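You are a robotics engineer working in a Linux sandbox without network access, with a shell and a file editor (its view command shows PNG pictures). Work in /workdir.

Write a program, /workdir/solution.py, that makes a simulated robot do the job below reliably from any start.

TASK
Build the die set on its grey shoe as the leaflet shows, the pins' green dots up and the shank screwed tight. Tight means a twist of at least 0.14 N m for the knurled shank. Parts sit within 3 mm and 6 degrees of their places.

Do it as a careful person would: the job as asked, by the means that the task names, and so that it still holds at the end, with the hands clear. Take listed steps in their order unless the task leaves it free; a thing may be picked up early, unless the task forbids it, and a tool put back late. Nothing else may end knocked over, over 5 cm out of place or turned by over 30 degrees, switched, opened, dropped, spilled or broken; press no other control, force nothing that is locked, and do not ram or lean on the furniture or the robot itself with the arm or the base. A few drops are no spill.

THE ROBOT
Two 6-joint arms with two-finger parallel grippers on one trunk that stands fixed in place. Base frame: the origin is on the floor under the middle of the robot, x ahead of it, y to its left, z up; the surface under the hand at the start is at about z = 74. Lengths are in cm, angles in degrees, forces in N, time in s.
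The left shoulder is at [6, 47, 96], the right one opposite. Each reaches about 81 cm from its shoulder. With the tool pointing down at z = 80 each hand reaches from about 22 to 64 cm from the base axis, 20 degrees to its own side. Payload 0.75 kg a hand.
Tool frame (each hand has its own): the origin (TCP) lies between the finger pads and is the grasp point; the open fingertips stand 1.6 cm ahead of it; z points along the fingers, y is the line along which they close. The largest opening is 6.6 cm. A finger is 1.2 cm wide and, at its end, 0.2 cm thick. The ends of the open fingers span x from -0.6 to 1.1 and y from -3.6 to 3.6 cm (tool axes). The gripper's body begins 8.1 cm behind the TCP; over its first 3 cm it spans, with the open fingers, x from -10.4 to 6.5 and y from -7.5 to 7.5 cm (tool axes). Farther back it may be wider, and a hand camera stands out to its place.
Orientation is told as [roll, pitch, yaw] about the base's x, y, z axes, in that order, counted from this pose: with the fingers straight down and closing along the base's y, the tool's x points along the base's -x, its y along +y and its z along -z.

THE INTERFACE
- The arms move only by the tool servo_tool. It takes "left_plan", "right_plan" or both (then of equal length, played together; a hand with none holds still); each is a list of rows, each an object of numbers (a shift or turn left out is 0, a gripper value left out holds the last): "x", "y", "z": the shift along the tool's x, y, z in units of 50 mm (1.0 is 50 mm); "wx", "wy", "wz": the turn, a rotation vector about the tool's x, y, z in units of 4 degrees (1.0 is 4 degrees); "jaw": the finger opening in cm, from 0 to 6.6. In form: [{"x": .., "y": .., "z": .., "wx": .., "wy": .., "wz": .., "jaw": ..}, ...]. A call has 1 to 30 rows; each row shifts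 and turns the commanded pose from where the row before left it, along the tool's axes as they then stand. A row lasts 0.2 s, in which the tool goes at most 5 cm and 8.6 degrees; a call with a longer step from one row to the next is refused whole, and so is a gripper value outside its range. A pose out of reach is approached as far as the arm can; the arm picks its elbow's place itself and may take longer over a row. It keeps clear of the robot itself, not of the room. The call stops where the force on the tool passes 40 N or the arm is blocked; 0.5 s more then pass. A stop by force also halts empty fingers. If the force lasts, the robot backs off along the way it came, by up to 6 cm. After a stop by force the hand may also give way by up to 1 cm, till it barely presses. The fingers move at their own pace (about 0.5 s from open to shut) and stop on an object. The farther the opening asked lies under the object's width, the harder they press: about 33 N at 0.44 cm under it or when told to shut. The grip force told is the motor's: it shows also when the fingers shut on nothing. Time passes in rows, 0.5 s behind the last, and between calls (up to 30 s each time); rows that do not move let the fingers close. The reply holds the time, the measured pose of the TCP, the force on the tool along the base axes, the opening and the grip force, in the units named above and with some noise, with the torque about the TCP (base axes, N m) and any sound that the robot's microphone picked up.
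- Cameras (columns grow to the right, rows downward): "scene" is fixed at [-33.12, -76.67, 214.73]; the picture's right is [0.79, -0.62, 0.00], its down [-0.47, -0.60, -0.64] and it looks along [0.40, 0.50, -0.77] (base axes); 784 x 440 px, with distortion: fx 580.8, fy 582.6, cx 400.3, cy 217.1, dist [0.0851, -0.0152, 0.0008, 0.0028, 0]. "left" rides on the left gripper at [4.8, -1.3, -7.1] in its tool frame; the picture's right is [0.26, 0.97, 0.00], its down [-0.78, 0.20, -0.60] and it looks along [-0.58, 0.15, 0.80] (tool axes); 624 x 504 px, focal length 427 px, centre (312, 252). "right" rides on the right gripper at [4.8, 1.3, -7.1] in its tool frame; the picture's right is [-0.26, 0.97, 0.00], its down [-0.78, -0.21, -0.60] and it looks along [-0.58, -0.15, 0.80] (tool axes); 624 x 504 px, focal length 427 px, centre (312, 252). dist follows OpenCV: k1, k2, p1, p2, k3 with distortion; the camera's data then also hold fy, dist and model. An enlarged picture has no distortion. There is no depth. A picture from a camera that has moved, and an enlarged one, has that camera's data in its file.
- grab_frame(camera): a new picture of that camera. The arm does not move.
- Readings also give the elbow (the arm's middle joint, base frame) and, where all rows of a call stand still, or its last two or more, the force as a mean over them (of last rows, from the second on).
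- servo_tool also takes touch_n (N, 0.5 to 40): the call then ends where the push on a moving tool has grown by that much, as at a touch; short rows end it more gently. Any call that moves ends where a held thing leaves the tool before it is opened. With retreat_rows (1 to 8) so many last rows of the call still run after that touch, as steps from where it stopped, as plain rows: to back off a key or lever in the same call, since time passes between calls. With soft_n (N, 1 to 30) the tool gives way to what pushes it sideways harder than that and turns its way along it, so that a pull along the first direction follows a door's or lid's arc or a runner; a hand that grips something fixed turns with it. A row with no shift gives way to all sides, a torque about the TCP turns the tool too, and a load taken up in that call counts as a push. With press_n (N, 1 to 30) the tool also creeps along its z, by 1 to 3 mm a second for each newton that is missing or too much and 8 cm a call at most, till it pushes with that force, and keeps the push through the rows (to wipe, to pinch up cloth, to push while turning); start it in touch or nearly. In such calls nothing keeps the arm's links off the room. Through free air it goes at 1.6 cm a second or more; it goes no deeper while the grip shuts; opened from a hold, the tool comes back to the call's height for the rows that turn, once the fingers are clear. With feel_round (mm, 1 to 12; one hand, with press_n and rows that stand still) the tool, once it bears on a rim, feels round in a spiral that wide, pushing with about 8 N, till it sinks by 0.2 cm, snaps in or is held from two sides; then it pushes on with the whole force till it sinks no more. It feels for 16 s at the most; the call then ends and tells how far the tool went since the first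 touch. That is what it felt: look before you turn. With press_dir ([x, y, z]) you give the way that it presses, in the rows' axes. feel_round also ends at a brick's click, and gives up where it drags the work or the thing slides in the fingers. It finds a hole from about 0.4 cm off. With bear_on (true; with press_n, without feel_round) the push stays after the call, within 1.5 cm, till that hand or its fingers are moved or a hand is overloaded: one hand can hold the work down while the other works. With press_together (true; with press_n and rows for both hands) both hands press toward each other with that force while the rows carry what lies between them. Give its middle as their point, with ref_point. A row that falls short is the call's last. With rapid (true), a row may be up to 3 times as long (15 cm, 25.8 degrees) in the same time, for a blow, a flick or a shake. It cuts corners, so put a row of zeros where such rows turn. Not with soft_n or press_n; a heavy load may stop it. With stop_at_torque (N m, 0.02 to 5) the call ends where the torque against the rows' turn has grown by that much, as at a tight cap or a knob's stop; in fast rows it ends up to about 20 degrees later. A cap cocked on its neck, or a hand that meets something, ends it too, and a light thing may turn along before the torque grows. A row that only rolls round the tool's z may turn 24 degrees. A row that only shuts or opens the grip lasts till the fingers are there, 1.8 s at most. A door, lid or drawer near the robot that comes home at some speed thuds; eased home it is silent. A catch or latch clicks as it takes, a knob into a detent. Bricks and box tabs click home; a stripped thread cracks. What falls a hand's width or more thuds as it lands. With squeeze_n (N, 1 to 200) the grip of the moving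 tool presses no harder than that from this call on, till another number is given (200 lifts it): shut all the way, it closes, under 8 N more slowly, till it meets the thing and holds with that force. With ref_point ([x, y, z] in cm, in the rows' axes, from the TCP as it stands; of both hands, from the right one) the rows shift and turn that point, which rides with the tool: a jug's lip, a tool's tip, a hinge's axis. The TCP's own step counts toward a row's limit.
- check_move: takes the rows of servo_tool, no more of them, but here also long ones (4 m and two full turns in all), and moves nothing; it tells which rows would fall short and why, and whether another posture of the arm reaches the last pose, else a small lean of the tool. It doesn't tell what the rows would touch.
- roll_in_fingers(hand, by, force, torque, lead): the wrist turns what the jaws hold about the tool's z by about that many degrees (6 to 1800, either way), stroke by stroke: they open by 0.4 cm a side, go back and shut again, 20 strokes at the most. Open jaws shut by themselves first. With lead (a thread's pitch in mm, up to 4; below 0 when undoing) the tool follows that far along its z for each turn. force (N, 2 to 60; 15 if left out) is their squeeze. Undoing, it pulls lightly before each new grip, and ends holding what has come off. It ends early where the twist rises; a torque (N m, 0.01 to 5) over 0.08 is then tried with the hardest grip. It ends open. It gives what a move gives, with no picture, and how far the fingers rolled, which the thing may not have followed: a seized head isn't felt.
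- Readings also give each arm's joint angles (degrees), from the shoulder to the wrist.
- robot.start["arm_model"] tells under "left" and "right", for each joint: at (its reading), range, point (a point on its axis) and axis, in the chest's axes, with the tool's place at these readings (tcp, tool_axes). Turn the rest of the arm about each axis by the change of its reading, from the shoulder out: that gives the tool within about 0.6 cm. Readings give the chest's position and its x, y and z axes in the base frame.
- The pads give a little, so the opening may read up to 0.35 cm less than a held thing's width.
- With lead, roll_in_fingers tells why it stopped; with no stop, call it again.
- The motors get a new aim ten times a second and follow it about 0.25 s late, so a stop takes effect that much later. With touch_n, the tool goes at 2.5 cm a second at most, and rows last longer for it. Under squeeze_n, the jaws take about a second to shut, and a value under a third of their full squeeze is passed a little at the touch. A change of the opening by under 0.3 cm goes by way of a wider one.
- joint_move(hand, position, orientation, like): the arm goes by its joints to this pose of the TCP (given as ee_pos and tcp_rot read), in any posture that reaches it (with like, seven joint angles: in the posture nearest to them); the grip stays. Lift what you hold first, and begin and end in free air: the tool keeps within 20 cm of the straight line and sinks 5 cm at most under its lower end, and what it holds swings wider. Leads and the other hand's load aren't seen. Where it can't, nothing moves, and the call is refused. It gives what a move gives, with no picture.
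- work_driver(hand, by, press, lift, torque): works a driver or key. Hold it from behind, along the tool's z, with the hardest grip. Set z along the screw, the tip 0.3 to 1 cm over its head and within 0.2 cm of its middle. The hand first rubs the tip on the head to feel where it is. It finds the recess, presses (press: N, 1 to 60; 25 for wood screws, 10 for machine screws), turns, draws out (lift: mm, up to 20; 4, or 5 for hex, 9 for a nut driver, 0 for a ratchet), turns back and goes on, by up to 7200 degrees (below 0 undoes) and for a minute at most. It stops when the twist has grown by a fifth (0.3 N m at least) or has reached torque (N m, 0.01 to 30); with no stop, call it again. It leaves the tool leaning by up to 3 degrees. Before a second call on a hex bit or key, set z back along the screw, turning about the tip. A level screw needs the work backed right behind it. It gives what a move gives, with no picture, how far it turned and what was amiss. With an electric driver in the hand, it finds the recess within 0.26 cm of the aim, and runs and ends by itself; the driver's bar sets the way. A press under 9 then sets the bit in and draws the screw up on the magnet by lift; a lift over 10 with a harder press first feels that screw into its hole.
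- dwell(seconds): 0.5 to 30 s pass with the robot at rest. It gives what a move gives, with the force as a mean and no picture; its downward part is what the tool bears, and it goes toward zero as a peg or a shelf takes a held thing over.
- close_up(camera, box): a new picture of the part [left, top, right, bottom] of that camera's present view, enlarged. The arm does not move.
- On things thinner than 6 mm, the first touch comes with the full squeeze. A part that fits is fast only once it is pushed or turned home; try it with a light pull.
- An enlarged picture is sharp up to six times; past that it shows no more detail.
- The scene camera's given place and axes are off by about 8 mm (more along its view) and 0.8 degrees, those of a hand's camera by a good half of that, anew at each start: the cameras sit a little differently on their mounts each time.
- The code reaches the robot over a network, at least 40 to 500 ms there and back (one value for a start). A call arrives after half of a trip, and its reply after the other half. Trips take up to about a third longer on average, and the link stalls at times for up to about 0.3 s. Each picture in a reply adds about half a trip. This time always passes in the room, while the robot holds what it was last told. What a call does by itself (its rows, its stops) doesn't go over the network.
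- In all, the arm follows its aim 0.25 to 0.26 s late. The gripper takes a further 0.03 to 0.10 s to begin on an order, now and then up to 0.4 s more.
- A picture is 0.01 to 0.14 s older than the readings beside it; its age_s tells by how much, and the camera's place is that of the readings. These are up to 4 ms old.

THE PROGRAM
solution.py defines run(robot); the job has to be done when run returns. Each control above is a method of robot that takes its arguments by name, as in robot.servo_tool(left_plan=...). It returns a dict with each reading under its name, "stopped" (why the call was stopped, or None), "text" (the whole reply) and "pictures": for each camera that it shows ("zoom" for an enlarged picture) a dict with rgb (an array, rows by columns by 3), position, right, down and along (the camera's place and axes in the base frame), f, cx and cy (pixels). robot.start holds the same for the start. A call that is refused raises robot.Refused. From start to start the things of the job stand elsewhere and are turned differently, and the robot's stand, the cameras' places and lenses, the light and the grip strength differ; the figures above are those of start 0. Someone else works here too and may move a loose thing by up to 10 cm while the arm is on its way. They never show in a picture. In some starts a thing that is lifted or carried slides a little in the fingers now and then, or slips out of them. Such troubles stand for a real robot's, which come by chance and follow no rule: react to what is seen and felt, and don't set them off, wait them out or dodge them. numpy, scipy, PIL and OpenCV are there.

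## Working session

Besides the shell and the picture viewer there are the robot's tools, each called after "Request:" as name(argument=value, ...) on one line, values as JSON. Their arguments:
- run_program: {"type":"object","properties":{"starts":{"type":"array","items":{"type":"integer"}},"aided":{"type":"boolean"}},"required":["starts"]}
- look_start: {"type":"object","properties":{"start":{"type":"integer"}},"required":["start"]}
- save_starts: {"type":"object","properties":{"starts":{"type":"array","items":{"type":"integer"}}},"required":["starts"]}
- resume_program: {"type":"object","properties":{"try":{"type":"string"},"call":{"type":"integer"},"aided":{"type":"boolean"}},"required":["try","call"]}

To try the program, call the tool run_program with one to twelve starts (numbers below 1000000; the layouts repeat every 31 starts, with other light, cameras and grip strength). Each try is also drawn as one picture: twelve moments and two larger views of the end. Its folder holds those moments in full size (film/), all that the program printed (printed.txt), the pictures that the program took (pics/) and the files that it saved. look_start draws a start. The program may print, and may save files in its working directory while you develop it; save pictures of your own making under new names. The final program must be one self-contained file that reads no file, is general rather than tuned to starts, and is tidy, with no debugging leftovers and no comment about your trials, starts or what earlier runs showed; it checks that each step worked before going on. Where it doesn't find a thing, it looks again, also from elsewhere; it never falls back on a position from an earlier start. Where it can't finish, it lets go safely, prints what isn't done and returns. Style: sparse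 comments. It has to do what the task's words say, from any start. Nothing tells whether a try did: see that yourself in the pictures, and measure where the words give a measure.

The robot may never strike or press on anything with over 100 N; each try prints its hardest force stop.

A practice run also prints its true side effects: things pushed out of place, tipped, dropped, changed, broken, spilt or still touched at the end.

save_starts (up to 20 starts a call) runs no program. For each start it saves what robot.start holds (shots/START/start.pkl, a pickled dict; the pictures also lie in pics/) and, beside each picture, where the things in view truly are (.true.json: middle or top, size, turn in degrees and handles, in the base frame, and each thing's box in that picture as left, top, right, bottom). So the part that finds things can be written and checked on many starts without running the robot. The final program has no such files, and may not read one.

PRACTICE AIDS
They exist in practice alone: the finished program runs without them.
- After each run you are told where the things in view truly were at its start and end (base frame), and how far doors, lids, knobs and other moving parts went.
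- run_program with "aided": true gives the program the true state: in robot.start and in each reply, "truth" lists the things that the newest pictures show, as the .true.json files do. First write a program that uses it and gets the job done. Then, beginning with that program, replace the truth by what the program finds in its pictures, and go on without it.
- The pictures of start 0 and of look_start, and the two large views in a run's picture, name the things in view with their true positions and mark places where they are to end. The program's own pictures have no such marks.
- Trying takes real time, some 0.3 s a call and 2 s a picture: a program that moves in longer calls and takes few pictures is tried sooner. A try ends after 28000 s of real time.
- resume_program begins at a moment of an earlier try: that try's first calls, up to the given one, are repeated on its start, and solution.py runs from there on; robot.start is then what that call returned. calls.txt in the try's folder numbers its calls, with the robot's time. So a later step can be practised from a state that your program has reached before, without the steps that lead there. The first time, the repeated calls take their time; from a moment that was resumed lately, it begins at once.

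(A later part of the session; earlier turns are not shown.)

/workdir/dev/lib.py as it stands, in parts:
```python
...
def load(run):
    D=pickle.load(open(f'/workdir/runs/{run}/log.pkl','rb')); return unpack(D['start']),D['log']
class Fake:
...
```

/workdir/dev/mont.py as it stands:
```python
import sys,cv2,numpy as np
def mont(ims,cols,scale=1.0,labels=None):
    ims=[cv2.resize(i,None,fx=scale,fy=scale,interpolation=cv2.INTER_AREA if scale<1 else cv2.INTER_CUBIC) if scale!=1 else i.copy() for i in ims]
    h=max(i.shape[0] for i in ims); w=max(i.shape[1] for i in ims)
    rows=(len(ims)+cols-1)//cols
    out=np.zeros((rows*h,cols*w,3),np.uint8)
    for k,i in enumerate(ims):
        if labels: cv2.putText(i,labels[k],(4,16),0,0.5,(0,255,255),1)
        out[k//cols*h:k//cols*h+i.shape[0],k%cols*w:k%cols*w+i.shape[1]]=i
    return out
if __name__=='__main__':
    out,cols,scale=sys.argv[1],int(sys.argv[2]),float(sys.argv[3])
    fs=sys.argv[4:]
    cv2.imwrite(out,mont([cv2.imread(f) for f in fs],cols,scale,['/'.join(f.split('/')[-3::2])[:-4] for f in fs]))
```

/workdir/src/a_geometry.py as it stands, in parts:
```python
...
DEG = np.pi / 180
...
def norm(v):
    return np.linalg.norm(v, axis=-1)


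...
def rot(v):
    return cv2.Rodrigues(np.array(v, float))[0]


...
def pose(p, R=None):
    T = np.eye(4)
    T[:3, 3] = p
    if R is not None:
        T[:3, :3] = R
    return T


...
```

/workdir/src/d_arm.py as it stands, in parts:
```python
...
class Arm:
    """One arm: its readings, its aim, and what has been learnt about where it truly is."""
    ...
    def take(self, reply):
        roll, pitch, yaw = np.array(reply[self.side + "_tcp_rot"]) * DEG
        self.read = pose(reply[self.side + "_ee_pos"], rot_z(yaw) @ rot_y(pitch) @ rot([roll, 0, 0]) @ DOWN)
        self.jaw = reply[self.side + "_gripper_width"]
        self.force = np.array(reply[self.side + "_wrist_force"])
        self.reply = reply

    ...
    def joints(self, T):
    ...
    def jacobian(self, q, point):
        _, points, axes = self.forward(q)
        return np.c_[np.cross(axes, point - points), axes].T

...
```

```bash
cd /workdir && cat src/e_map.py src/f_plan.py
```

```text
# ---------------------------------------------------------------- the map of the bench

COUNTS = {"shoe": 1, "holder": 1, "plate": 1, "spring": 2, "bush": 2, "shank": 1, "punch": 1, "pin": 2,
          "post": 1, "button": 1}
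AREA = np.array([[15.0, -44.0], [80.0, 62.0]])
SLIDE = np.array([0.1, 0.02, 0.1, 0.5 * DEG, 2 * DEG, 0.5 * DEG])
SPIGOT = {"button": 0.9, "post": 1.1}
# The score of a plain match, for the parts whose outlines are faint.
PLAIN = {"pin": 0.5, "punch": 0.7, "shank": 0.65, "button": 0.7}


def spread_of(level=0.0, height=0.0, lean=0.0, yaw=0.0):
    return np.array([level, level, height, lean * DEG, lean * DEG, yaw * DEG])


def quality(body):
    return body.score / PLAIN.get(body.kind, 0.75)


def top_view(view, colour, z, cell):
    """The picture's colour map laid on the height z, and where on it the camera sees."""
    x, y = (np.arange(a, b, cell) for a, b in AREA.T)
    X = np.stack(np.broadcast_arrays(x[:, None], y, z), -1).astype(float)
    uv = view.project(X)
    seen = (uv > 3).all(2) & (uv < view.size - 4).all(2) & (view.depth(X) < 75)
    seen[seen] = view.shows(X[seen], 0.15)
    return X, sample(view.colour(colour), uv) * seen, seen.astype(np.float32)


def smear(image, kernel):
    return cv2.filter2D(image, -1, kernel.astype(np.float32) / kernel.sum(), borderType=cv2.BORDER_CONSTANT)


def sightings(view, kind):
    """Rough upright poses at which the picture has the part's colour with bare bench round it."""
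    shape = SHAPES[kind]
    r0, r1, z = shape.patch
    cell = 0.5 if shape.box else 0.25
    X, colour, seen = top_view(view, shape.colour, TABLE + z, cell)
    bench = sample(view.colour("bench"), view.project(X)) * seen
    k = cell * np.arange(-int((shape.radius + 2.5) / cell), int((shape.radius + 2.5) / cell) + 1)
    x, y = np.broadcast_arrays(k[:, None], k)
    yaws, scores = np.arange(0, 180, 12) * DEG if shape.box else [0.0], []
    for yaw in yaws:
        if shape.box:
            out = shape.distance(np.dstack([x, y, 0 * x + z / 2]) @ rot_z(yaw))
            own, rim = out < 0, (out > 0.8) & (out < 2.3)
            around = rim
        else:
            r = np.hypot(x, y)
            own, rim = (r >= r0 - 0.05) & (r <= r1 + 0.05), (r > shape.radius + 0.2) & (r < shape.radius + 1.0)
            around = (r > shape.radius + 0.5) & (r < shape.radius + 2.5)
        own_seen, rim_seen = smear(seen, own), smear(seen, rim) + 1e-3
        score = smear(colour, own) / np.maximum(own_seen, 0.7) - smear(colour, rim) / rim_seen
        scores.append(score * (smear(bench, around) > 0.25) * (own_seen > 0.6))
    best, score = np.argmax(scores, axis=0), np.max(scores, axis=0)
    found = []
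    while len(found) < COUNTS[kind] + 2 and score.max() > 0.2:
        at = np.unravel_index(score.argmax(), score.shape)
        found.append(pose([*X[at][:2], TABLE], rot_z(yaws[best[at]])))
        score[norm(X - X[at]) < (5 if shape.box else 2.5)] = 0
    return found + [T @ pose(0, rot_z(np.pi)) for T in found if kind == "shoe"]


class Leaflet:
    """The standing leaflet as an obstacle: a wedge that rises away from its front edge."""

    HALF, SLOPE, HEIGHT = 21.0, 64 * DEG, 26.5

    def __init__(self, views):
        paper, bench = 0, 0
        for view in views:
            X, green, seen = top_view(view, "bench", TABLE, 0.5)
            paper, bench = paper + seen - green, bench + green
        vote = ((paper - 2 * bench) / (paper + 2 * bench + 0.3)).astype(np.float32)
        k = 0.5 * np.arange(-52, 53)
        grid = np.dstack(np.broadcast_arrays(k[:, None], k, 0))
        self.T, best = None, 0.25
        for yaw in np.arange(-24, 25, 2) * DEG:
            x, y, _ = (grid @ rot_z(yaw)).transpose(2, 0, 1)
            sheet = (x > 0) & (x < 2.5) & (abs(y) < self.HALF)
            before = (abs(x) < 2.5) & (abs(y) < self.HALF + 3) & ~sheet
            beside = before & (x > 0)
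            score = 0.45 * (smear(vote, sheet) - smear(vote, before)) - 0.1 * smear(vote, beside)
            score *= X[..., 0] > 48
            if score.max() > best:
                best = score.max()
                self.T = pose(X[np.unravel_index(score.argmax(), score.shape)], rot_z(yaw))

    def distance(self, X):
        if self.T is None:
            return np.full(len(X), 99.0)
        x, y, z = apply(inv(self.T), X).T
        return np.max([z * np.cos(self.SLOPE) - x * np.sin(self.SLOPE), abs(y) - self.HALF - 2, z - self.HEIGHT], axis=0)


class Map:
    """One Kalman filter over the parts' poses and the arms' errors."""

    def __init__(self, arms):
        self.arms, self.loose, self.built, self.leaflet = arms, [], [], None
        self.P = np.zeros((0, 0))
        for arm in arms:
            self.enter(arm, ARM_SPREAD)

    def enter(self, item, spread):
        """Gives the item its slot, with nothing known beyond the spread."""
        if item.slot is None:
            item.slot = np.arange(len(spread)) + len(self.P)
            self.P = np.pad(self.P, (0, len(spread)))
        self.P[item.slot], self.P[:, item.slot] = 0, 0
        self.loosen(item, spread)

    def loosen(self, item, spread):
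        self.P[item.slot, item.slot] += spread ** 2

    def add(self, body, spread):
        self.loose.append(body)
        self.enter(body, spread)

    def forget(self, body):
        keep = np.setdiff1d(np.arange(len(self.P)), body.slot)
        self.P = self.P[np.ix_(keep, keep)]
        self.loose.remove(body)
        for item in self.loose:
            item.slot = np.searchsorted(keep, item.slot)
        body.slot = None

    def build_in(self, body, seat):
        self.forget(body)
        body.seat, body.T = seat, self.shoe.T @ seat
        self.built.append(body)

    @property
    def shoe(self):
        return next((b for b in self.loose if b.kind == "shoe"), None)

    @property
    def bodies(self):
        return self.loose + (self.built if self.shoe else [])

    def host(self, body):
        return body if body.seat is None else self.shoe

    def of(self, kind):
        return [b for b in self.loose if b.kind == kind]

    def missing(self):
        kinds = [b.kind for b in self.loose + self.built]
        return [kind for kind, n in COUNTS.items() if kinds.count(kind) < n]

    def set_mount(self, arm, views):
        at = arm.slot[MOUNT]
        arm.errors[MOUNT], self.P[np.ix_(at, at)] = fit_mount(arm, views)

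    def shift(self, view, d):
        """Changes the state by d. Gives the camera's nudge for each of its arm's errors."""
        for arm in self.arms:
            arm.errors = arm.errors + d[arm.slot]
        arm, camera = view.arm, view.arm.place_camera(view)
        for body in self.bodies:
            if body is arm.held:
                arm.grip = nudged(pose(PAD), d[body.slot]) @ shifted(arm.grip, -PAD)
                body.T = view.tool @ arm.grip
            else:
                body.T = nudged(body.T, d[body.slot]) if body.seat is None else self.shoe.T @ body.seat
        return camera

    def rows(self, view, camera, body, X, G):
        """How measures along G at the body's points X change with the state."""
        J, arm = np.zeros((len(X), len(self.P))), view.arm
        by_arm = -np.c_[G, np.cross(X - view.eye, G)] @ camera
        if body is arm.held:
            J[:, arm.slot[MOUNT]] = by_arm[:, MOUNT]
            J[:, body.slot] = np.c_[G, np.cross(X - apply(view.tool, PAD), G)] @ camera[:, MOUNT]
        else:
            host = self.host(body)
            J[:, arm.slot] = by_arm
            J[:, host.slot] = np.c_[G, np.cross(X - host.T[:3, 3], G)]
        return J

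    def match(self, view):
        """Finds the known bodies one by one, each narrowing the search for the next.

        Gives the shift that it made to the state, the bodies found and those plainly not there.
        """
        total, P = np.zeros(len(self.P)), self.P.copy()
        camera = self.shift(view, total)
        found, absent, order = [], [], list(COUNTS)
        for body in sorted(self.bodies, key=lambda b: order.index(b.kind)):
            if not 2 < view.depth(body.middle) < 70 or abs(view.project(body.middle) - view.centre).max() > 700:
                continue
            X = apply(body.T, view.outline(body, self.bodies)[0])
            if len(X) < (40 if body.shape.box else 20):
                continue
            centre = X.mean(0)
            z, uv = view.depth(centre), view.project(centre)
            G = np.c_[np.eye(2), (view.centre - uv) / view.f] @ view.T[:3, :3].T * view.f / z
            J = self.rows(view, camera, body, np.array([centre] * 2), G)
            spin = np.zeros(len(P))
            spin[view.arm.slot], spin[self.host(body).slot[5]] = -camera[5], 1
            steps = int(min(5, 1.3 * np.sqrt(spin @ P @ spin) / DEG)) if body.shape.box else 0
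            S = J @ P @ J.T
            reach = min(110, 3 * np.sqrt(np.linalg.eigvalsh(S).max()) + 0.12 * view.f / z + 2)
            score, slid, turn = view.search(body, reach, self.bodies, 2 * DEG * np.arange(-steps, steps + 1))
            body.score = score
            if quality(body) < 0.4:
                patch = apply(body.T, body.shape.patch_points())
                if z < 45 and view.visible(body, patch, self.bodies).mean() > 0.9:
                    absent.append(body)
                continue
            turned = body.T[:3, 3] + rot_z(turn) @ (centre - body.T[:3, 3])
            miss, noise = slid + view.project(turned) - uv, [0.1 * view.f / z + 1.5] * 2
            if steps:
                J, miss, noise = np.vstack([J, spin]), np.r_[miss, turn], noise + [1.5 * DEG]
            K = P @ J.T @ np.linalg.inv(J @ P @ J.T + np.diag(noise) ** 2)
            total, P = total + K @ miss, P - K @ J @ P
            camera = self.shift(view, K @ miss)
            found.append(body)
        return total, found, absent

    def refine(self, view, total, found):
        """Draws the outlines of the bodies found onto the picture's edges. Gives those that fit."""
        camera, after = self.shift(view, 0 * total), self.P
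        for i, spread in enumerate((4, 3, 2.5, 2, 1.6, 1.4, 1.4)):
            if i in (0, 3):
                outlines = {body: view.outline(body, self.bodies) for body in found}
            H, g, kept = np.zeros_like(self.P), np.zeros(len(self.P)), []
            for body in (b for b in found if len(outlines[b][0]) >= 10):
                X, G, miss, body.fit = view.pulls(body, outlines[body], spread)
                if i < 4 or body.fit > 0.3:
                    J = self.rows(view, camera, body, X, G)
                    H, g = H + J.T @ J, g + J.T @ (miss + J @ total)
                    kept.append(body)
            after = np.linalg.solve(np.eye(len(H)) + self.P @ H, self.P)
            camera, total, found = self.shift(view, after @ g - total), after @ g, kept
        self.P = (after + after.T) / 2
        return found

    def discover(self, view, enough):
        """Adds the missing parts that the picture shows well enough, and gives them."""
        count = len(self.loose)
        for kind in self.missing():
            guesses = sightings(view, kind) if kind not in SPIGOT or enough < 0.7 else []
            for holder in self.of("holder") if kind in SPIGOT else ():
                guesses += [holder.T @ pose([x, 0, 4.0 - SPIGOT[kind]]) for x in (-6, 6)]
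            tried = []
            for T in guesses:
                body, on_bench = Body(kind, T), T[2, 3] < TABLE + 1
                if not view.shows(body.middle[None])[0]:
                    continue
                for reach, turns in ((1.6, (-8, -4, 0, 4, 8)), (0.4, (-2, 0, 2))) if on_bench else ((0.6, (0,)),):
                    top = apply(body.T, [0, 0, body.shape.patch[2]])
                    body.score, slid, turn = view.search(body, reach * view.f / view.depth(top), self.bodies,
                                                         np.array(turns if body.shape.box else (0,)) * DEG)
                    body.T = nudged(body.T, np.r_[view.on_level(view.project(top) + slid, top[2]) - top, 0, 0, turn])
                patch = apply(body.T, body.shape.patch_points())
                if view.visible(body, patch, self.bodies).mean() > (0.6 if body.shape.box else 0.85):
                    tried.append((quality(body) - (0.2 if on_bench and kind in SPIGOT else 0), len(tried), body))
            for merit, _, body in sorted(tried, reverse=True):
                top = apply(body.T, [0, 0, body.shape.height])
                middle = top if body.T[2, 3] > TABLE + 1 else np.r_[body.xy, TABLE + 1]
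                free = all(o.shape.distance(apply(inv(o.T), middle)) > 0.8 for o in self.bodies)
                if merit > enough and free and kind in self.missing():
                    self.add(body, spread_of(1.0, 0.01, 0.1, 3 if body.shape.box else 0))
        return self.loose[count:]

    def update(self, view, enough=0.75):
        """Takes in a picture. Gives the bodies that it shows."""
        arm = view.arm
        moved = gap(arm.looked_from, view.told)
        keep, at = np.exp(-0.05 - norm(moved[:3]) / 12 - norm(moved[3:])), arm.slot[REST]
        arm.looked_from = view.told
        arm.errors[REST] *= keep
        self.P[at] *= keep
        self.P[:, at] *= keep
        self.P[at, at] += (1 - keep ** 2) * ARM_SPREAD[REST] ** 2
        for body in self.loose:
            self.loosen(body, SLIDE if body is arm.held else spread_of(0.015, yaw=0.05 if body.shape.box else 0))
        total, found, absent = self.match(view)
        new = self.discover(view, enough)
        if new:
            self.shift(view, -np.pad(total, (0, len(self.P) - len(total))))
            total, found, absent = self.match(view)
        view.absent, found = absent, self.refine(view, total, found)
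        for body in list(self.loose):
            body.misses = 0 if body in found else body.misses + (body in absent and body is not arm.held)
            if body.misses > 1 or body in new and not (body in found and body.fit > 0.65 * enough):
                self.forget(body)
        return [b for b in found if b in self.bodies]
# ---------------------------------------------------------------- planning

# For each part: how high on it the fingertips end, and its width there.
GRIPS = {"button": (1.15, 3.0), "post": (1.8, 1.8), "pin": (2.9, 2.2), "spring": (0.9, 3.4), "bush": (0.9, 3.0),
         "plate": (0.4, 5.0), "punch": (4.0, 1.8), "shank": (1.2, 3.6)}
ALL_TURNS = np.arange(0, 360, 10) * DEG


def grip_for(kind, lean):
    """The part's pose in a tool that leans so much about its closing line."""
    R = hand_axes(0, lean)
    height = GRIPS[kind][0] + 0.3 * np.cos(lean) + 0.48 * abs(np.sin(lean))
    return inv(pose(height * UP - R @ PAD, R))


def opening_for(kind):
    return min(OPEN, GRIPS[kind][1] + 1.6)


def hand_balls(arm, jaw):
    """The hand as balls (x, y, z, r) in its own axes, with the margin that each is to keep."""
    balls = [(x, side * (jaw / 2 + y), TIP_Z - d, 0.05 + 0.1 * d)
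             for d in (0, 0.8, 1.6, 2.5, 3.5, 4.5, 6, 7.5) for side in (1, -1)
             for x in np.linspace(-0.25 - 0.362 * d, 0.72 + 0.225 * d, 3) for y in (0.1 * d, 0.22 + 0.44 * d)]
    balls += [(x, y, -8.3, 1.0) for x in (-3, -1, 1, 2.5) for y in np.linspace(-7.5, 7.5, 11)]
    return np.array(balls + [(5.4, -1.4 * arm.sign, -8, 2.4), (-8.3, 0, -11.5, 4.5), (0, 0, -20, 6)])


def room_for(world, X, ignore):
    """How far each point is from the bench and all that stands on it."""
    gaps = [b.shape.distance(apply(inv(b.T), X)) for b in world.bodies if b is not ignore]
    return np.min(gaps + [X[:, 2] - TABLE, world.leaflet.distance(X) - 0.5], axis=0)


def hand_room(world, tool, balls, ignore=None):
    return room_for(world, apply(tool, balls[:, :3]), ignore) - balls[:, 3]


def stance(world, arm, body, T, grip):
    """The cost and the turn about the part's axis with which the arm best holds the part at T."""
    balls, best = hand_balls(arm, opening_for(body.kind)), (np.inf, None)
    for angle in (0, np.pi) if body.shape.box else ALL_TURNS:
        turn = pose(0, rot_z(angle))
        tool = T @ turn @ inv(grip)
        askew = abs(wrap(np.arctan2(-tool[0, 1], tool[1, 1]) - arm.heading_to(T[:3, 3]))) / DEG
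        if askew > 115 or 0.12 * askew > best[0]:
            continue
        spare = arm.spare(tool)
        if spare > 0:
            spare = min(spare, arm.spare(shifted(tool, 6 * UP)))
            room = hand_room(world, tool, balls, body)
            cost = 0.12 * askew + 3 * max(0, 5 - spare) + 25 * max(0, (np.minimum(balls[:, 3], 0.6) - room).max())
            if spare > 0 and room.min() > 0 and cost < best[0]:
                best = (cost, turn)
    return best


class Carry:
    """The cheapest way found for one arm to take a part from one pose to another."""

    def __init__(self, world, arm, body, source, goal, care=1.0):
        self.arm, self.goal, self.cost = arm, goal, np.inf
        for lean in sorted(range(-24, 53, 4), key=abs):
            cost = care * (abs(lean) + 0.02 * lean ** 2)
            grip = grip_for(body.kind, lean * DEG)
            for T in (source, goal):
                if cost < self.cost:
                    cost += stance(world, arm, body, T, grip)[0]
            if cost < self.cost:
                self.cost, self.grip, self.lean = cost, grip, lean


def free_spots(world, body, giver, taker):
    """Upright poses on the bare bench, the handiest for the two arms first."""
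    a, b = body.shape.box[:2] if body.shape.box else (0, 0)
    outline = np.array([(x, y, 1.0) for x in np.linspace(-a, a, 9 if a else 1) for y in {-b, 0, b}])
    spots = []
    for x, y, yaw in itertools.product(range(27, 57, 2), range(-14, 36, 2), range(0, 180, 30) if a else (0,)):
        T = pose([x, y, TABLE], rot_z(yaw * DEG))
        X = apply(T, outline)
        room = min(o.shape.distance(apply(inv(o.T), X)).min() for o in world.bodies if o is not body)
        room -= 0 if a else body.shape.radius
        if room > 1.8 and X[:, 0].min() > 24 and world.leaflet.distance(X).min() > 5:
            stretch = [max(0, norm(T[:2, 3] - arm.shoulder[:2]) - 55) for arm in (giver, taker)]
            spots.append((stretch[0] + 1.5 * stretch[1] + 2 * max(0, 4.5 - room) + 0.05 * norm(T[:2, 3] - body.xy), T))
    return [T for _, T in sorted(spots, key=lambda spot: spot[0])]


def next_carry(world, body, goal):
    """The carry to make next: to the goal itself, or to a spot from which the left hand has it easier."""
    left = world.arms[0]
    best = min((Carry(world, arm, body, body.T, goal) for arm in world.arms), key=lambda c: c.cost)
    cost, detour = best.cost, 45 if body.kind in ("post", "punch") else 22
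    if cost > detour + 8:
        giver = min(world.arms, key=lambda arm: Carry(world, arm, body, body.T, body.T).cost)
        usable = 0
        for spot in free_spots(world, body, giver, left)[:60]:
            first = Carry(world, giver, body, body.T, spot, care=0.3)
            if first.cost < np.inf:
                total = detour + first.cost + Carry(world, left, body, spot, goal).cost
                usable += total < np.inf
                if total < cost:
                    best, cost = first, total
            if usable == 6:
                break
    if cost == np.inf:
        raise Trouble(f"no hand can take the {body.kind} to its place")
    return best


def view_pose(world, arm, target, distance, slant, turn=0.0):
    """A clear pose from which the camera sees the target above the fingers, or None."""
    ray, balls = arm.nominal[:3, :3] @ unit([0, -0.2, 1]), hand_balls(arm, OPEN)
    for lean in np.arange(slant - 25, 46, 4):
        R = hand_axes(arm.heading_to(target) + turn * DEG, lean * DEG)
        T = pose(target - R @ (distance * ray + arm.nominal[:3, 3]), R)
        if arm.spare(T) > 2 and hand_room(world, T, balls, arm.held).min() > 2.5:
            return T
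    return None
```

```bash
cd /workdir && cat src/g_job.py dev/x_try.py dev/harness.py dev/build.py dev/d dev/ed.py dev/tx.py dev/jl.py dev/ov.py
```

```text
# ---------------------------------------------------------------- the job

# The leaflet's steps: the part, its seat on the shoe and the heights above it at which it has to find a way in.
STEPS = [("button", (0, ROW_Y, 1.6), (0.9,)), ("post", (0, POST_Y, 1.4), (1.1,))]
STEPS += [(kind, (x, ROW_Y, z), (entry,)) for kind, z, entry in (("pin", 0.5, 2.0), ("spring", 2.5, 5.2), ("bush", 4.7, 3.0))
          for x in (PIN_X, -PIN_X)]
STEPS += [("plate", (0, ROW_Y, 5.25), (2.45, 1.45)), ("punch", (0, ROW_Y, 3.85), (3.7,)), ("shank", (0, ROW_Y, 7.3), (1.5,))]
SAFE = TABLE + 14.0
PARK = (27, 45, 108)
SURVEY = {"left": [(26, 42), (42, 38), (42, 14), (26, 16)], "right": [(26, -24), (42, -22), (36, -6), (24, -2)]}


class Job:
    def __init__(self, robot):
        self.robot = robot
        self.arms = [Arm(robot, "left"), Arm(robot, "right")]
        self.world = Map(self.arms)
        self.out = None

    # -------- moving and looking

    def level(self, arm):
        """A height of the tool at which it and its load pass over everything."""
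        tops = [apply(b.T, [0, 0, b.shape.height])[2] for b in self.world.bodies if b is not arm.held]
        return max(tops + [TABLE + 7.7]) + 5.0 + (GRIPS[arm.held.kind][0] if arm.held else 0)

    def travel(self, arm, T, **options):
        """Goes up, across and down to about the pose T."""
        if self.out not in (None, arm):
            self.park(self.out)
        self.out = arm
        goal = arm.within_reach(arm.reading_for(T))
        for _ in range(3):
            path = [goal]
            if norm(gap(arm.read, goal)[[0, 1]]) > 2.5 or norm(gap(arm.read, goal)[3:]) > 10 * DEG:
                high = [shifted(end, max(0, self.level(arm) - end[2, 3]) * UP) for end in (arm.read, goal)]
                path = [arm.within_reach(nudged(high[0], k * gap(*high))) for k in (0, 0.33, 0.67, 1)] + path
            if arm.send(path, wait=1, **options):
                raise Trouble("the arm was stopped on its way")
            if norm(gap(arm.read, goal)[:3]) < 3:
                return
        raise Trouble("the arm does not get there")

    def park(self, arm):
        self.out = arm
        self.travel(arm, pose(np.array(PARK) * [1, arm.sign, 1], DOWN))
        self.out = None

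    def look(self, arm, **options):
        self.view = arm.picture()
        return self.world.update(self.view, **options)

    def survey(self):
        views = []
        self.park(self.arms[1])
        for arm in self.arms:
            own = []
            for xy in SURVEY[arm.side]:
                self.travel(arm, pose([*xy, 104], hand_axes(-15 * DEG * arm.sign, -15 * DEG)), jaw=OPEN)
                own.append(arm.picture())
                if len(own) == 2:
                    arm.send([], wait=3, jaw=3.5)
                    self.world.set_mount(arm, [own[-1], arm.picture()])
            for view in own:
                self.world.update(view)
            views += own
        self.world.leaflet = Leaflet(views)

    def look_at(self, target, distance, slant, turn=0.0, **options):
        """Looks with the nearer hand that can. Gives the bodies seen."""
        def effort(arm):
            return norm(target[:2] - arm.shoulder[:2]) - (12 if arm is self.out else 0)

        holding = [arm for arm in self.arms if arm.held]
        for arm in holding or sorted(self.arms, key=effort):
            T = view_pose(self.world, arm, target, distance, slant, turn)
            if T is not None:
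                self.travel(arm, T, jaw=None if arm.held else OPEN)
                return self.look(arm, **options)
        return []

    def hunt(self, kind, near):
        """Looks for a missing part, first round the place given, then all over the bench."""
        spots = sorted(itertools.product((28, 42, 56), range(-28, 50, 19)), key=lambda xy: norm(xy - near))
        for enough, slant, turn in ((0.7, 10, 0), (0.55, 30, 30)):
            for xy in [near] + spots:
                if kind not in self.world.missing():
                    return
                self.look_at(np.r_[xy, TABLE], 30, slant, turn, enough=enough)
        if kind in self.world.missing():
            raise Trouble(f"the {kind} is not to be found")

    # -------- picking and placing

    def holding_turn(self, arm, body, T, grip):
        turn = stance(self.world, arm, body, T, grip)[1]
        if turn is None:
            raise Trouble(f"the {body.kind} cannot be held there")
        return turn

    def check_hold(self, arm):
        if arm.jaw < 0.6:
            raise Trouble(f"the {arm.held.kind} is not in the hand")

    def pick(self, arm, body, grip):
        turn = self.holding_turn(arm, body, body.T, grip)
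        over = body.shape.height - GRIPS[body.kind][0]

        def above(height):
            return shifted(body.T @ turn @ inv(grip), height * UP)

        self.travel(arm, above(over + 5.5), jaw=opening_for(body.kind))
        for height, doubt in ((over + 1.2, 0.4), (0.7, 0.15)):
            self.world.loosen(body, spread_of(doubt, yaw=2 if body.shape.box else 0))
            if body not in self.look(arm):
                if body in self.world.loose:
                    self.world.forget(body)
                raise Trouble(f"the {body.kind} is not where it was")
            arm.settle(above(height), within=0.2, rise=0.35, tries=6)
        if not arm.settle(above(0), within=0.1, rise=0.1) and norm(gap(arm.tool, above(0))[:3]) > 0.3:
            arm.wary += 0.7
            raise Trouble(f"the hand does not get to the {body.kind}")
        arm.send([], wait=3, jaw=0.0)
        if abs(arm.jaw + 0.1 - GRIPS[body.kind][1]) > 0.35:
            raise Trouble(f"the fingers did not close on the {body.kind}")
        start, arm.held = arm.tool, body
        arm.grip = inv(start) @ body.T @ turn
        arm.grip[1, 3] = 0
        self.world.enter(body, SLIDE)
        for height in (0.3, 0.7, 1.2, 1.8, 4.0) if body.T[2, 3] > TABLE + 1 else (4.0,):
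            arm.edge_to(shifted(start, height * UP), arm.grip[:3, 3])
            self.check_hold(arm)
        self.look(arm)

    def put(self, arm, place, entries=()):
        """Sets the held part down at place(), threading it in at each entry's height above that."""
        body = arm.held
        turn = self.holding_turn(arm, body, place(), arm.grip)

        def at(height):
            return shifted(place() @ turn @ inv(arm.grip), height * UP)

        def height():
            return (arm.tool @ arm.grip)[2, 3] - place()[2, 3]

        def sink(to, **options):
            stopped = arm.edge_to(at(to), arm.grip[:3, 3], touching=True, **options)
            self.check_hold(arm)
            dbg('  sink', options.get('push'), options.get('stir'), (inv(place()) @ arm.tool @ arm.grip)[:3, 3], (inv(place()) @ arm.tool @ arm.grip)[:2, 2] * 57, arm.force[2])
            return not stopped

        def lower(floor, patience):
            stuck = 0
            while stuck <= patience and height() > floor + 0.15:
                z = height()
                stride = 0.45 if any(0 < entry - z < 0.6 for entry in entries) else 0.9
                if not sink(z if stuck else max(z - stride, floor - 0.1), push=stuck and 1.5 + stuck, stir=0.3 * (stuck > 1)):
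                    break
                stuck = 0 if z - height() > 0.15 else stuck + 1

        def thread_in(entry, aside):
            foot = arm.grip[:3, 3]
            arm.settle(shifted(at(entry - 0.05), aside - 0.35 * arm.swoop(foot)), foot, within=0.05)
            dbg(' entry', (inv(place()) @ arm.tool @ arm.grip)[:3, 3], (inv(place()) @ arm.tool @ arm.grip)[:2, 2] * 57, arm.force[2])
            return any(sink(entry - 0.3, using=SHOULDER, push=push) and height() < entry - 0.2 for push in (0, 1.5, 3))

        top = max(entries, default=0.0)
        self.travel(arm, at(top + 4))
        self.look(arm)
        for attempt in range(8):
            arm.settle(at(top + 1.1), arm.grip[:3, 3], within=0.2, rise=0.35, tries=6)
            seen = self.look(arm)
            self.check_hold(arm)
            aside = rot_z(2.4 * attempt) @ [0.09 * (attempt > 1), 0, 0]
            if all(thread_in(entry, aside) for entry in entries):
                lower(0, 3 if entries else 1)
                sink(height(), push=2.0)
                self.look(arm)
                dbg(' home', attempt, height(), lean_of(body.T) / DEG, arm.force[2], tru(self, body))
                if height() < max(0.3, min(entries, default=0) - 0.8) and lean_of(body.T) < 6 * DEG:
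                    return self.release(arm)
            for z in np.arange(height() + 0.4, top + 0.6, 0.5):
                arm.edge_to(at(z), arm.grip[:3, 3])
        raise Trouble(f"the {body.kind} does not go in")

    def release(self, arm):
        body = arm.held
        arm.edge_to(arm.tool, touching=True)
        body.T, arm.held = arm.tool @ arm.grip, None
        self.world.enter(body, spread_of(0.7, 0.7, 2, 2 if body.shape.box else 0))
        arm.send([], wait=3, jaw=opening_for(body.kind))
        arm.edge_to(shifted(arm.tool, 4 * UP), step=1.5)

    def build(self, kind, seat, entries):
        world, seat, near = self.world, pose(seat), np.array([42.0, 10.0])
        for attempt in range(6):
            for needed in ("shoe", kind):
                if not world.of(needed):
                    self.hunt(needed, near)
            body = max(world.of(kind), key=lambda b: norm(b.middle - self.arms[0].shoulder)) if not attempt else min(
                world.of(kind), key=lambda b: norm(b.xy - near))
            near, goal = body.xy, world.shoe.T @ seat
            carry = next_carry(world, body, goal)
            dbg('=====', kind, carry.arm.side, carry.lean, body.xy, carry.goal[:3, 3], carry.goal is goal)
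            try:
                self.pick(carry.arm, body, carry.grip)
            except Trouble as trouble:
                dbg('TROUBLE', trouble)
                if carry.arm.held:
                    raise
                continue
            if carry.goal is goal:
                self.put(carry.arm, lambda: world.shoe.T @ seat, entries)
                world.build_in(body, seat)
                self.look_at(body.middle, 22, 40)
                dbg('TRUE', tru(self, body))
                return
            self.put(carry.arm, lambda: carry.goal)
            body.T = pose([*body.T[:2, 3], TABLE], rot_z(yaw_of(body.T)))
            world.enter(body, spread_of(0.7, 0.01, 0.1, 3 if body.shape.box else 0))
            self.look(carry.arm)
            dbg('TRUE', tru(self, body))
            near = body.xy
def main(robot):
    job=Job(robot); job.survey(); W=job.world; dbg('missing',W.missing())
    for st in STEPS: job.build(*st)
    arm=job.arms[0]; body=W.built[-1]
    grip=grip_for('shank',0); grip[0,3]=0
    T=body.T@job.holding_turn(arm,body,body.T,grip)@inv(grip); rel=inv(body.T)@T
    job.travel(arm,shifted(T,8*UP),jaw=5.2); job.look(arm); arm.settle(shifted(body.T@rel,4.5*UP),within=.2,rise=.4); job.look(arm)
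    arm.settle(body.T@rel,within=.06)
    dbg('SAVE')
    job.robot=job.view=None
    for a in job.arms: a.robot=None
    import copyreg
    def flat(o): return dict(o.__dict__)
    pickle.dump(dict(arms=[flat(a) for a in job.arms],P=W.P,leaflet=W.leaflet.T,loose=[(b.kind,b.T,b.slot) for b in W.loose],built=[(b.kind,b.seat) for b in W.built]),open('state.pkl','wb'))
import pickle, time, os, traceback
np.set_printoptions(precision=2, suppress=True, linewidth=200)
KIND={'passed pin':'pin','die spring':'spring','guide bush':'bush','die button':'button','stop post':'post','top plate':'plate','round punch':'punch','knurled shank':'shank','punch holder':'holder','die shoe':'shoe'}
LOG=[]; _dbg=open('dbg.txt','w')
def dbg(*a): print(f'[{len(LOG)}]',*a,file=_dbg,flush=True)
def _pack(r):
    r=dict(r)
    if r.get('pictures'): r['pictures']={k:{**p,'rgb':cv2.imencode('.png',p['rgb'])[1]} for k,p in r['pictures'].items()}
    return r
class Rec:
    def __init__(s,robot): s._r=robot; s.start=robot.start; s.Refused=robot.Refused; s.truth=robot.start.get('truth')
    def __getattr__(s,name):
        def f(**k):
            r=getattr(s._r,name)(**k); LOG.append((name,k,_pack(r)))
            if r.get('pictures'): s.truth=r.get('truth')
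            if r.get('stopped'): dbg('STOPPED',r['stopped'])
            return r
        return f
def draw(view,bodies,k=1.5):
    im=cv2.resize(np.clip(view.rgb,0,255).astype(np.uint8)[...,::-1],None,fx=k,fy=k,interpolation=cv2.INTER_CUBIC)
    im=(255*(im/255.)**.75).astype(np.uint8)
    for b in bodies:
        if view.depth(b.middle)<2: continue
        X,_=view.outline(b,bodies)
        for u in view.project(apply(b.T,X)): cv2.circle(im,tuple(int(x) for x in np.rint(((u+.5)*k-.5)*8)),7,(0,0,255),-1,cv2.LINE_AA,3)
    cv2.putText(im,str(len(LOG)),(5,28),0,1,(0,255,255),2)
    return im
_update=Map.update
def _u(s,view,*a,**k):
    t=time.time(); f=_update(s,view,*a,**k); os.makedirs('o',exist_ok=True)
    cv2.imwrite(f'o/{len(LOG):04d}.jpg',draw(view,s.bodies),[1,85])
    dbg('PIC',view.arm.side,f'{time.time()-t:.1f}s',' '.join(f"{b.kind}:{b.score:.2f}/{b.fit:.2f}" for b in f),'| absent',[(b.kind,round(b.score,2)) for b in view.absent])
    return f
Map.update=_u
try: main=run
except NameError: pass
def run(robot):
    try: main(Rec(robot))
    except Exception: dbg('CRASH',traceback.format_exc()); print('CRASH',traceback.format_exc()[-300:])
    finally: pickle.dump(dict(start=_pack(robot.start),log=LOG),open('log.pkl','wb'))
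def tru(job,body):
    c=[t for t in job.robot.truth or [] if KIND.get(t['name'])==body.kind]
    if not c: return 'not in truth'
    t=min(c,key=lambda t:norm(np.array(t['centre'])-body.middle)); return t['centre'],t['foot_top_z'],t['tilt'],t['yaw']
"""build.py [experiment]: src -> solution.py; with a name, adds the dev harness and dev/<name>.py"""
import glob,sys
src='\n\n\n'.join(open(f).read().strip('\n') for f in sorted(glob.glob('/workdir/src/*.py')))+'\n'
if len(sys.argv)>1:
    src+='\n\n'+open('/workdir/dev/harness.py').read()
    for n in sys.argv[1:]:
        if n!='dev': src+='\n\n'+open(f'/workdir/dev/{n}.py').read()
open('/workdir/solution.py','w').write(src); compile(src,'s','exec'); print(len(src.splitlines()),'lines')
#!/bin/bash
# d [run glob]: compact dbg
r=${1:-$(ls -d /workdir/runs/* | tail -1)}; [ -d "$r" ] || r=$(ls -d /workdir/runs/*$1 | tail -1)
sed 's/array//g; s/np.float64//g; s/  */ /g; s/\[ /[/g; s/ \]/]/g' $r/dbg.txt
def sub(path,a,b,n=1):
    path='/workdir/'+path; s=open(path).read(); assert s.count(a)>=1,(path,a); open(path,'w').write(s.replace(a,b) if n==0 else s.replace(a,b,n))
def between(path,a,b,new):
    path='/workdir/'+path; s=open(path).read(); i=s.index(a); j=s.index(b,i) if b else len(s); open(path,'w').write(s[:i]+new+s[j:])
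from lib import *
st,L=load(sys.argv[1])
for i in map(int,sys.argv[2:]):
    n,k,r=L[i-1]; t=r['text']; print(i,n,{a:b for a,b in k.items() if 'plan' not in a},'|',' '.join(l for l in t.splitlines() if not l.startswith(('left_','right_','chest','clock')))[:700])
"""jl.py run a b: joint-space commanded vs went"""
from lib import *
st,L=load(sys.argv[1]); arms={h:Arm(Fake(st),h) for h in ('left','right')}
np.set_printoptions(precision=2,suppress=True,linewidth=200,formatter={'float':lambda x:f'{x:5.2f}'})
for i,(n,k,r) in enumerate(L):
    if n!='servo_tool':
        if 'left_ee_pos' in r: [a.take(r) for a in arms.values()]
        continue
    h='left' if 'left_plan' in k else 'right'; a=arms[h]; T0=a.read; T=T0
    for w in k[h+'_plan']: T=T@pose([5*w.get(c,0) for c in 'xyz'],rot([4*DEG*w.get('w'+c,0) for c in 'xyz']))
    a.take(r)
    if int(sys.argv[2])<=i+1<=int(sys.argv[3]): print(i+1,(a.joints(T)-a.joints(T0))/DEG,(a.joints(a.read)-a.joints(T0))/DEG,a.read[:3,3],np.rint(a.force).astype(int))
"""ov.py run cols scale calls..."""
from lib import *
cv2.imwrite('v/a.png',mont([cv2.imread(f'runs/{sys.argv[1]}/o/{int(i):04d}.jpg') for i in sys.argv[4:]],int(sys.argv[2]),float(sys.argv[3])))
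```

```bash
cd /workdir && cat dev/lib.py dev/plan_all.py; python3 dev/tx.py 017_start35 109 111; python3 dev/jl.py 017_start35 100 112; dev/d start35 | tail -12; ls runs/017_start35 runs/017_start35/film
```

```text
import glob,pickle,sys,os,json,time
sys.path.insert(0,'/workdir/dev')
for _f in sorted(glob.glob('/workdir/src/*.py')): exec(compile(open(_f).read(),_f,'exec'))
from mont import mont
np.set_printoptions(precision=3,suppress=True,linewidth=170)
KIND={'passed pin':'pin','die spring':'spring','guide bush':'bush','die button':'button','stop post':'post','top plate':'plate','round punch':'punch','knurled shank':'shank','punch holder':'holder','die shoe':'shoe'}
def true_things(s):
    out=[]
    for ss in (s%31,s%31+31):
      for c in ('scene','left','right'):
        try: T=json.load(open(f'/workdir/shots/{ss}/pics/000_{c}.true.json'))['things']
        except: continue
        for t in T:
            if not any(o['name']==t['name'] and norm(np.array(o['centre'])-t['centre'])<1 for o in out): out.append(t)
    return out
def true_bodies(s):
    return [Body(KIND[t['name']],pose([*t['centre'][:2],t['foot_top_z'][0]],rot_z(t['yaw']*DEG))) for t in true_things(s) if t['name'] in KIND]
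def nominal_mount(h):
    s=1 if h=='left' else -1
    u,_,v=np.linalg.svd(np.array([[.2559*s,.9667,0],[-.7758,.2054*s,-.5966],[-.5767,.1527*s,.8026]]).T)
    return pose([4.81,-1.26*s,-7.09],u@v)
def draw(view,bodies,k=2,others=None,img=None):
    im=cv2.resize(np.clip(view.rgb if img is None else img,0,255).astype(np.uint8)[...,::-1],None,fx=k,fy=k,interpolation=cv2.INTER_CUBIC)
    im=(255*(im/255.)**.75).astype(np.uint8)
    for b in bodies:
        X,_=view.outline(b,bodies if others is None else others)
        for u in view.project(apply(b.T,X)): cv2.circle(im,tuple(int(x) for x in np.rint(((u+.5)*k-.5)*8)),5,(0,0,255),-1,cv2.LINE_AA,3)
    return im
def unpack(r):
    if r.get('pictures'): r={**r,'pictures':{k:{**p,'rgb':cv2.imdecode(p['rgb'],1)} for k,p in r['pictures'].items()}}
    return r
def load(run):
    D=pickle.load(open(f'/workdir/runs/{run}/log.pkl','rb')); return unpack(D['start']),D['log']
class Fake:
    def __init__(s,start): s.start=start
from lib import *
STEPS=[("button",(0,ROW_Y,1.6)),("post",(0,POST_Y,1.4)),("pin",(PIN_X,ROW_Y,.5)),("pin",(-PIN_X,ROW_Y,.5)),("spring",(PIN_X,ROW_Y,2.5)),("spring",(-PIN_X,ROW_Y,2.5)),("bush",(PIN_X,ROW_Y,4.7)),("bush",(-PIN_X,ROW_Y,4.7)),("plate",(0,ROW_Y,5.2)),("punch",(0,ROW_Y,3.76)),("shank",(0,ROW_Y,7.3))]
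for s in range(31):
    st=pickle.load(open(f'shots/{s}/start.pkl','rb')); arms=[Arm(Fake(st),h) for h in ('left','right')]; M=Map(arms)
    for b in true_bodies(s): M.add(b,spread_of())
    L=Leaflet.__new__(Leaflet); L.T=None
    for t in true_things(s):
        if t['name']=='leaflet':
            y=wrap(t['yaw']*DEG,np.pi/2); L.T=pose([*t['centre'][:2],74],rot_z(y))@pose([-9,0,0])
    M.leaflet=L; out=[]; t0=time.time()
    for kind,seat in STEPS:
        c=[b for b in M.of(kind) if b.seat is None]
        if not c: out.append('?'); continue
        b=max(c,key=lambda b:norm(b.middle-arms[0].shoulder)); goal=M.shoe.T@pose(seat)
        cs=[Carry(M,a,b,b.T,goal,turns_of(b)) for a in arms]
        out.append(kind[:3]+':'+'/'.join(f'{c.lean:2d}' if c.cost<1e9 else '--' for c in cs)); b.seat=pose(seat); b.T=goal
    print(f'{s:2d}',' '.join(out),'L' if L.T is not None else '',round(time.time()-t0,1))
109 servo_tool {} | left joints allow a turn about the tool's z of: [170.0, -170.0]
111 servo_tool {} | left joints allow a turn about the tool's z of: [170.0, -170.0] stops so far: 1, the hardest at 40 N stopped in row 3 (left hand): the force on the tool passed its limit at 40 N (the readings are from after the stop); the commanded pose is now the measured one
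100 [ 0.71 -2.06  2.01 -0.13 -0.99  0.27] [ 0.42  0.02  1.28  0.15 -1.20  0.11] [61.03 10.90 84.14] [ 21 -15  -2]
102 [-0.26  5.47  1.54  0.14 -5.06 -0.42] [ 0.03  2.56  3.00 -0.15 -5.67 -0.05] [61.04 10.85 79.96] [ 2 -2  4]
103 [-0.04 -0.75  0.36  0.17 -0.41 -0.23] [ 0.04  0.51 -0.68  0.36  0.39 -0.52] [61.14 10.97 79.76] [-3  3  0]
104 [-0.13 -0.54  2.14 -0.48 -1.99  0.60] [-0.03 -0.16  1.12 -0.41 -1.48  0.43] [61.09 10.80 79.41] [ 7 -5  0]
105 [ 0.12  0.65  0.40  0.54 -0.36 -0.52] [ 0.03  0.09  0.98  0.12 -1.07  0.22] [61.04 10.91 78.82] [ 6 -2  2]
106 [ 0.20 -0.98 -0.44 -0.75  0.43 -0.19] [-0.05 -0.11  0.44  0.07 -0.12 -0.74] [60.92 10.95 78.68] [ 15 -11  -3]
107 [-0.18  0.92 -1.47  0.61  0.30  0.68] [ 0.01 -0.00 -0.41 -0.01  0.10  0.59] [61.05 10.88 78.93] [-10   7  -1]
108 [ 0.00  0.00  0.00  0.00  0.00  0.00] [-0.01 -0.00 -0.18  0.08  0.09  0.04] [61.10 10.86 79.04] [-10   7   0]
109 [ 0.14 -3.99 -3.82 -0.15  5.33  0.23] [-0.00 -1.19 -5.42 -0.07  6.51  0.11] [61.43 10.65 83.08] [ 2 -2 -8]
111 [-11.73 -22.82 39.08 -3.62 -16.19 10.35] [-0.01 -1.29  1.44  0.14  1.96 -0.04] [60.70 11.18 83.42] [-12   8  -2]
 for st in STEPS: job.build(*st)
 ~~~~~~~~~^^^^^
 File "solution.py", line 1269, in build
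 self.put(carry.arm, lambda: world.shoe.T @ seat, entries)
 ~~~~~~~~^^^^^^^^^^^^^^^^^^^^^^^^^^^^^^^^^^^^^^^^^^^^^^^^^
 File "solution.py", line 1224, in put
 self.travel(arm, at(top + 4))
 ~~~~~~~~~~~^^^^^^^^^^^^^^^^^^
 File "solution.py", line 1095, in travel
 raise Trouble("the arm was stopped on its way")
<run_path>.Trouble: the arm was stopped on its way

runs/017_start35:
calls.txt
dbg.txt
film
film.png
log.pkl
o
pics
printed.txt
solution.py

runs/017_start35/film:
00_0s.png
01_13s.png
02_33s.png
03_52s.png
04_64s.png
05_77s.png
06_89s.png
07_102s.png
08_115s.png
09_130s.png
10_145s.png
11_153s.png
```

```bash
cd /workdir && cat > dev/fr4.py <<'E'
from lib import *
for run in ('017_start35','017_start47','013_start48','009_start27'):
    st,L=load(run); arms={h:Arm(Fake(st),h) for h in ('left','right')}
    tau=[];B=[]
    for i,(n,k,r) in enumerate(L):
        if n!='servo_tool': continue
        h='left' if 'left_plan' in k else 'right'; a=arms[h]; a.take(r)
        q=a.joints(a.read); J=a.jacobian(q,a.read[:3,3]); w=np.r_[a.force/100,r[h+'_torque']]
        tau.append(J.T@w); B.append((q[2]/DEG,norm(a.force)))
        if run=='017_start35' and 98<=i<=111: print(i+1,(q/DEG).round(),tau[-1].round(2),norm(a.force).round())
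    tau=np.array(tau); print(run,np.percentile(tau,[0,3,50,97,100],axis=0).round(2),a.links)
    B=np.array(B)
    for lo in range(10,130,15):
        m=(B[:,0]>=lo)&(B[:,0]<lo+15)
        if m.any(): print(lo,m.sum(),B[m,1].max().round(),end=' | ')
    print()
st,L=load('017_start35'); a=Arm(Fake(st),'left'); a.take(L[108][2]); T=a.read
for w in L[110][1]['left_plan']:
    T=T@pose([5*w.get(c,0) for c in 'xyz'],rot([4*DEG*w.get('w'+c,0) for c in 'xyz'])); print(T[:3,3].round(1),(a.joints(T)/DEG).round())
E
python3 dev/fr4.py
```

```text
99 [-34.  72.  22.   2.  66.  -2.] [-0.18  1.15  2.81 -0.17  2.83 -0.05] 14.0
100 [-34.  72.  23.   2.  65.  -2.] [-0.44 -1.42 -4.5  -0.16 -4.49 -0.01] 26.0
102 [-34.  74.  26.   2.  59.  -2.] [-0.5  -2.47 -1.63 -0.21 -0.48 -0.03] 4.0
103 [-34.  75.  25.   2.  60.  -3.] [ 0.21  0.56  1.05 -0.01  0.97 -0.01] 4.0
104 [-34.  75.  27.   2.  58.  -2.] [-0.1  -1.24 -1.94  0.06 -1.43  0.03] 9.0
105 [-34.  75.  28.   2.  57.  -2.] [ 1.14 -1.93 -1.85  0.22 -0.95 -0.04] 6.0
106 [-34.  75.  28.   2.  57.  -3.] [-0.36 -1.48 -3.76 -0.03 -3.33  0.02] 19.0
107 [-34.  75.  28.   2.  57.  -2.] [-0.02  2.53  3.26  0.01  2.21  0.01] 12.0
108 [-34.  75.  27.   2.  57.  -2.] [ 0.17  1.93  2.88 -0.08  2.08 -0.05] 12.0
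109 [-34.  74.  22.   2.  64.  -2.] [-0.3   4.97  2.25 -0.05 -0.17  0.01] 9.0
111 [-34.  72.  23.   2.  66.  -2.] [ 0.41  3.02  3.89  0.02  2.99 -0.01] 14.0
017_start35 [[-0.56 -4.98 -4.91 -0.31 -4.49 -0.12]
 [-0.53 -3.08 -4.3  -0.21 -4.22 -0.09]
 [ 0.05  0.58  0.18 -0.   -0.28  0.01]
 [ 0.72  3.4   3.94  0.2   3.5   0.09]
 [ 1.14  4.97  4.11  0.22  3.58  0.09]] [30.584 29.999 19.972]
10 15 27.0 | 25 28 25.0 | 40 2 15.0 | 55 2 11.0 | 70 16 14.0 | 85 3 10.0 | 100 18 8.0 | 
017_start47 [[-0.74 -6.26 -4.58 -0.34 -4.51 -0.09]
 [-0.54 -4.29 -3.96 -0.24 -3.14 -0.07]
 [-0.01  0.19 -0.64 -0.01 -0.12 -0.01]
 [ 0.53  2.76  3.53  0.21  2.91  0.07]
 [ 0.7   4.51  4.37  0.38  3.6   0.09]] [30.581 29.994 19.972]
10 7 19.0 | 25 52 24.0 | 40 11 14.0 | 55 91 17.0 | 70 113 15.0 | 85 39 14.0 | 100 19 10.0 | 115 7 8.0 | 
013_start48 [[-0.59 -2.58 -3.17 -0.14 -2.25 -0.05]
 [-0.48 -2.14 -2.55 -0.09 -1.57 -0.01]
 [-0.01 -1.08 -1.12  0.09 -0.19  0.04]
 [ 0.51  1.6   2.16  0.26  1.18  0.09]
 [ 0.69  1.82  2.64  0.35  1.87  0.11]] [30.582 29.997 19.972]
55 94 12.0 | 70 34 11.0 | Traceback (most recent call last):
  File "/workdir/dev/fr4.py", line 3, in <module>
    st,L=load(run); arms={h:Arm(Fake(st),h) for h in ('left','right')}
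         ~~~~^^^^^
  File "/workdir/dev/lib.py", line 33, in load
    D=pickle.load(open(f'/workdir/runs/{run}/log.pkl','rb')); return unpack(D['start']),D['log']
                                                                     ~~~~~~^^^^^^^^^^^^
  File "/workdir/dev/lib.py", line 30, in unpack
    if r.get('pictures'): r={**r,'pictures':{k:{**p,'rgb':cv2.imdecode(p['rgb'],1)} for k,p in r['pictures'].items()}}
                                                          ~~~~~~~~~~~~^^^^^^^^^^^^
cv2.error: OpenCV(4.12.0) /io/opencv/modules/imgcodecs/src/loadsave.cpp:1268: error: (-215:Assertion failed) buf.checkVector(1, CV_8U) > 0 in function 'imdecode_'
```

```bash
cd /workdir && sed -i "s/,'013_start48','009_start27'//" dev/fr4.py && python3 dev/fr4.py | tail -14; python3 - <<'E'
import sys; sys.path.insert(0,'/workdir/dev')
from lib import *
st,L=load('017_start35'); print(L[110][2]['text']); print(open('/workdir/runs/017_start35/printed.txt').read()[-300:])
print(st['arm_model']['left']['range'])
E
```

```text
 [ 0.53  2.76  3.53  0.21  2.91  0.07]
 [ 0.7   4.51  4.37  0.38  3.6   0.09]] [30.581 29.994 19.972]
10 7 19.0 | 25 52 24.0 | 40 11 14.0 | 55 91 17.0 | 70 113 15.0 | 85 39 14.0 | 100 19 10.0 | 115 7 8.0 | 
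[60.8 11.  86.3] [-34.  69.  25.   2.  66.  -2.]
[60.3 11.4 89.6] [-34.  65.  26.   2.  68.  -2.]
[58.4 10.1 89.6] [-35.  62.  31.   1.  65.  -0.]
[56.6  8.7 89.6] [-37.  60.  36.   1.  63.   1.]
[54.1  7.8 89.6] [-39.  56.  43.  -0.  60.   3.]
[51.6  6.8 89.6] [-41.  53.  49.  -1.  57.   5.]
[49.2  5.8 89.6] [-43.  50.  54.  -1.  55.   6.]
[46.8  4.9 89.6] [-45.  48.  58.  -2.  53.   8.]
[46.8  4.9 87.6] [-45.  49.  60.  -2.  50.   8.]
[46.8  4.9 85.5] [-45.  51.  61.  -2.  47.   8.]
[46.8  4.9 85.5] [-45.  51.  61.  -2.  47.   8.]
clock: 152.7
left_ee_pos: [60.7, 11.18, 83.42]
left_tcp_rot: [1.2, -18.7, -32.1]
left_wrist_force: [-11.7, 8.4, -1.6]
left_torque: [0.05, 0.16, 0.0]
left_gripper_width: 2.14
left_finger_force: 25.7
left_joint angles: [33.7, 61.3, 0.0, 34.2, -1.9, 66.0, 2.2]
left_elbow: [30.32, 30.82, 105.22]
right_ee_pos: [27.21, -44.68, 108.83]
right_tcp_rot: [7.1, -0.6, -1.8]
right_wrist_force: [-0.3, 0.1, -0.4]
right_torque: [-0.02, 0.11, 0.0]
right_gripper_width: 3.37
right_finger_force: 0.1
right_joint angles: [-0.3, -28.1, 0.0, 111.6, 7.1, 95.7, 2.2]
right_elbow: [-2.91, -46.89, 125.31]
left joints allow a turn about the tool's z of: [170.0, -170.0]
chest position: [-0.01, -0.04, 96.0]
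chest axes: [[1.0, 0.0, 0.0], [0.0, 1.0, 0.0], [0.0, 0.0, 1.0]]
stops so far: 1, the hardest at 40 N
stopped in row 3 (left hand): the force on the tool passed its limit at 40 N (the readings are from after the stop); the commanded pose is now the measured one
^^^^^^^^^^^^^^^^^^^^^^^^^^^^^^^^^^^^^^^^^^^^
  File "solution.py", line 1224, in put
    self.travel(arm, at(top + 4))
    ~~~~~~~~~~~^^^^^^^^^^^^^^^^^^
  File "solution.py", line 1095, in travel
    raise Trouble("the arm was stopped on its way")
<run_path>.Trouble: the arm was stopped on its way


[[-175.0, 175.0], [-104.0, 70.0], [0.0, 0.0], [2.0, 178.0], [-175.0, 175.0], [-105.0, 126.0], [-175.0, 175.0]]
```

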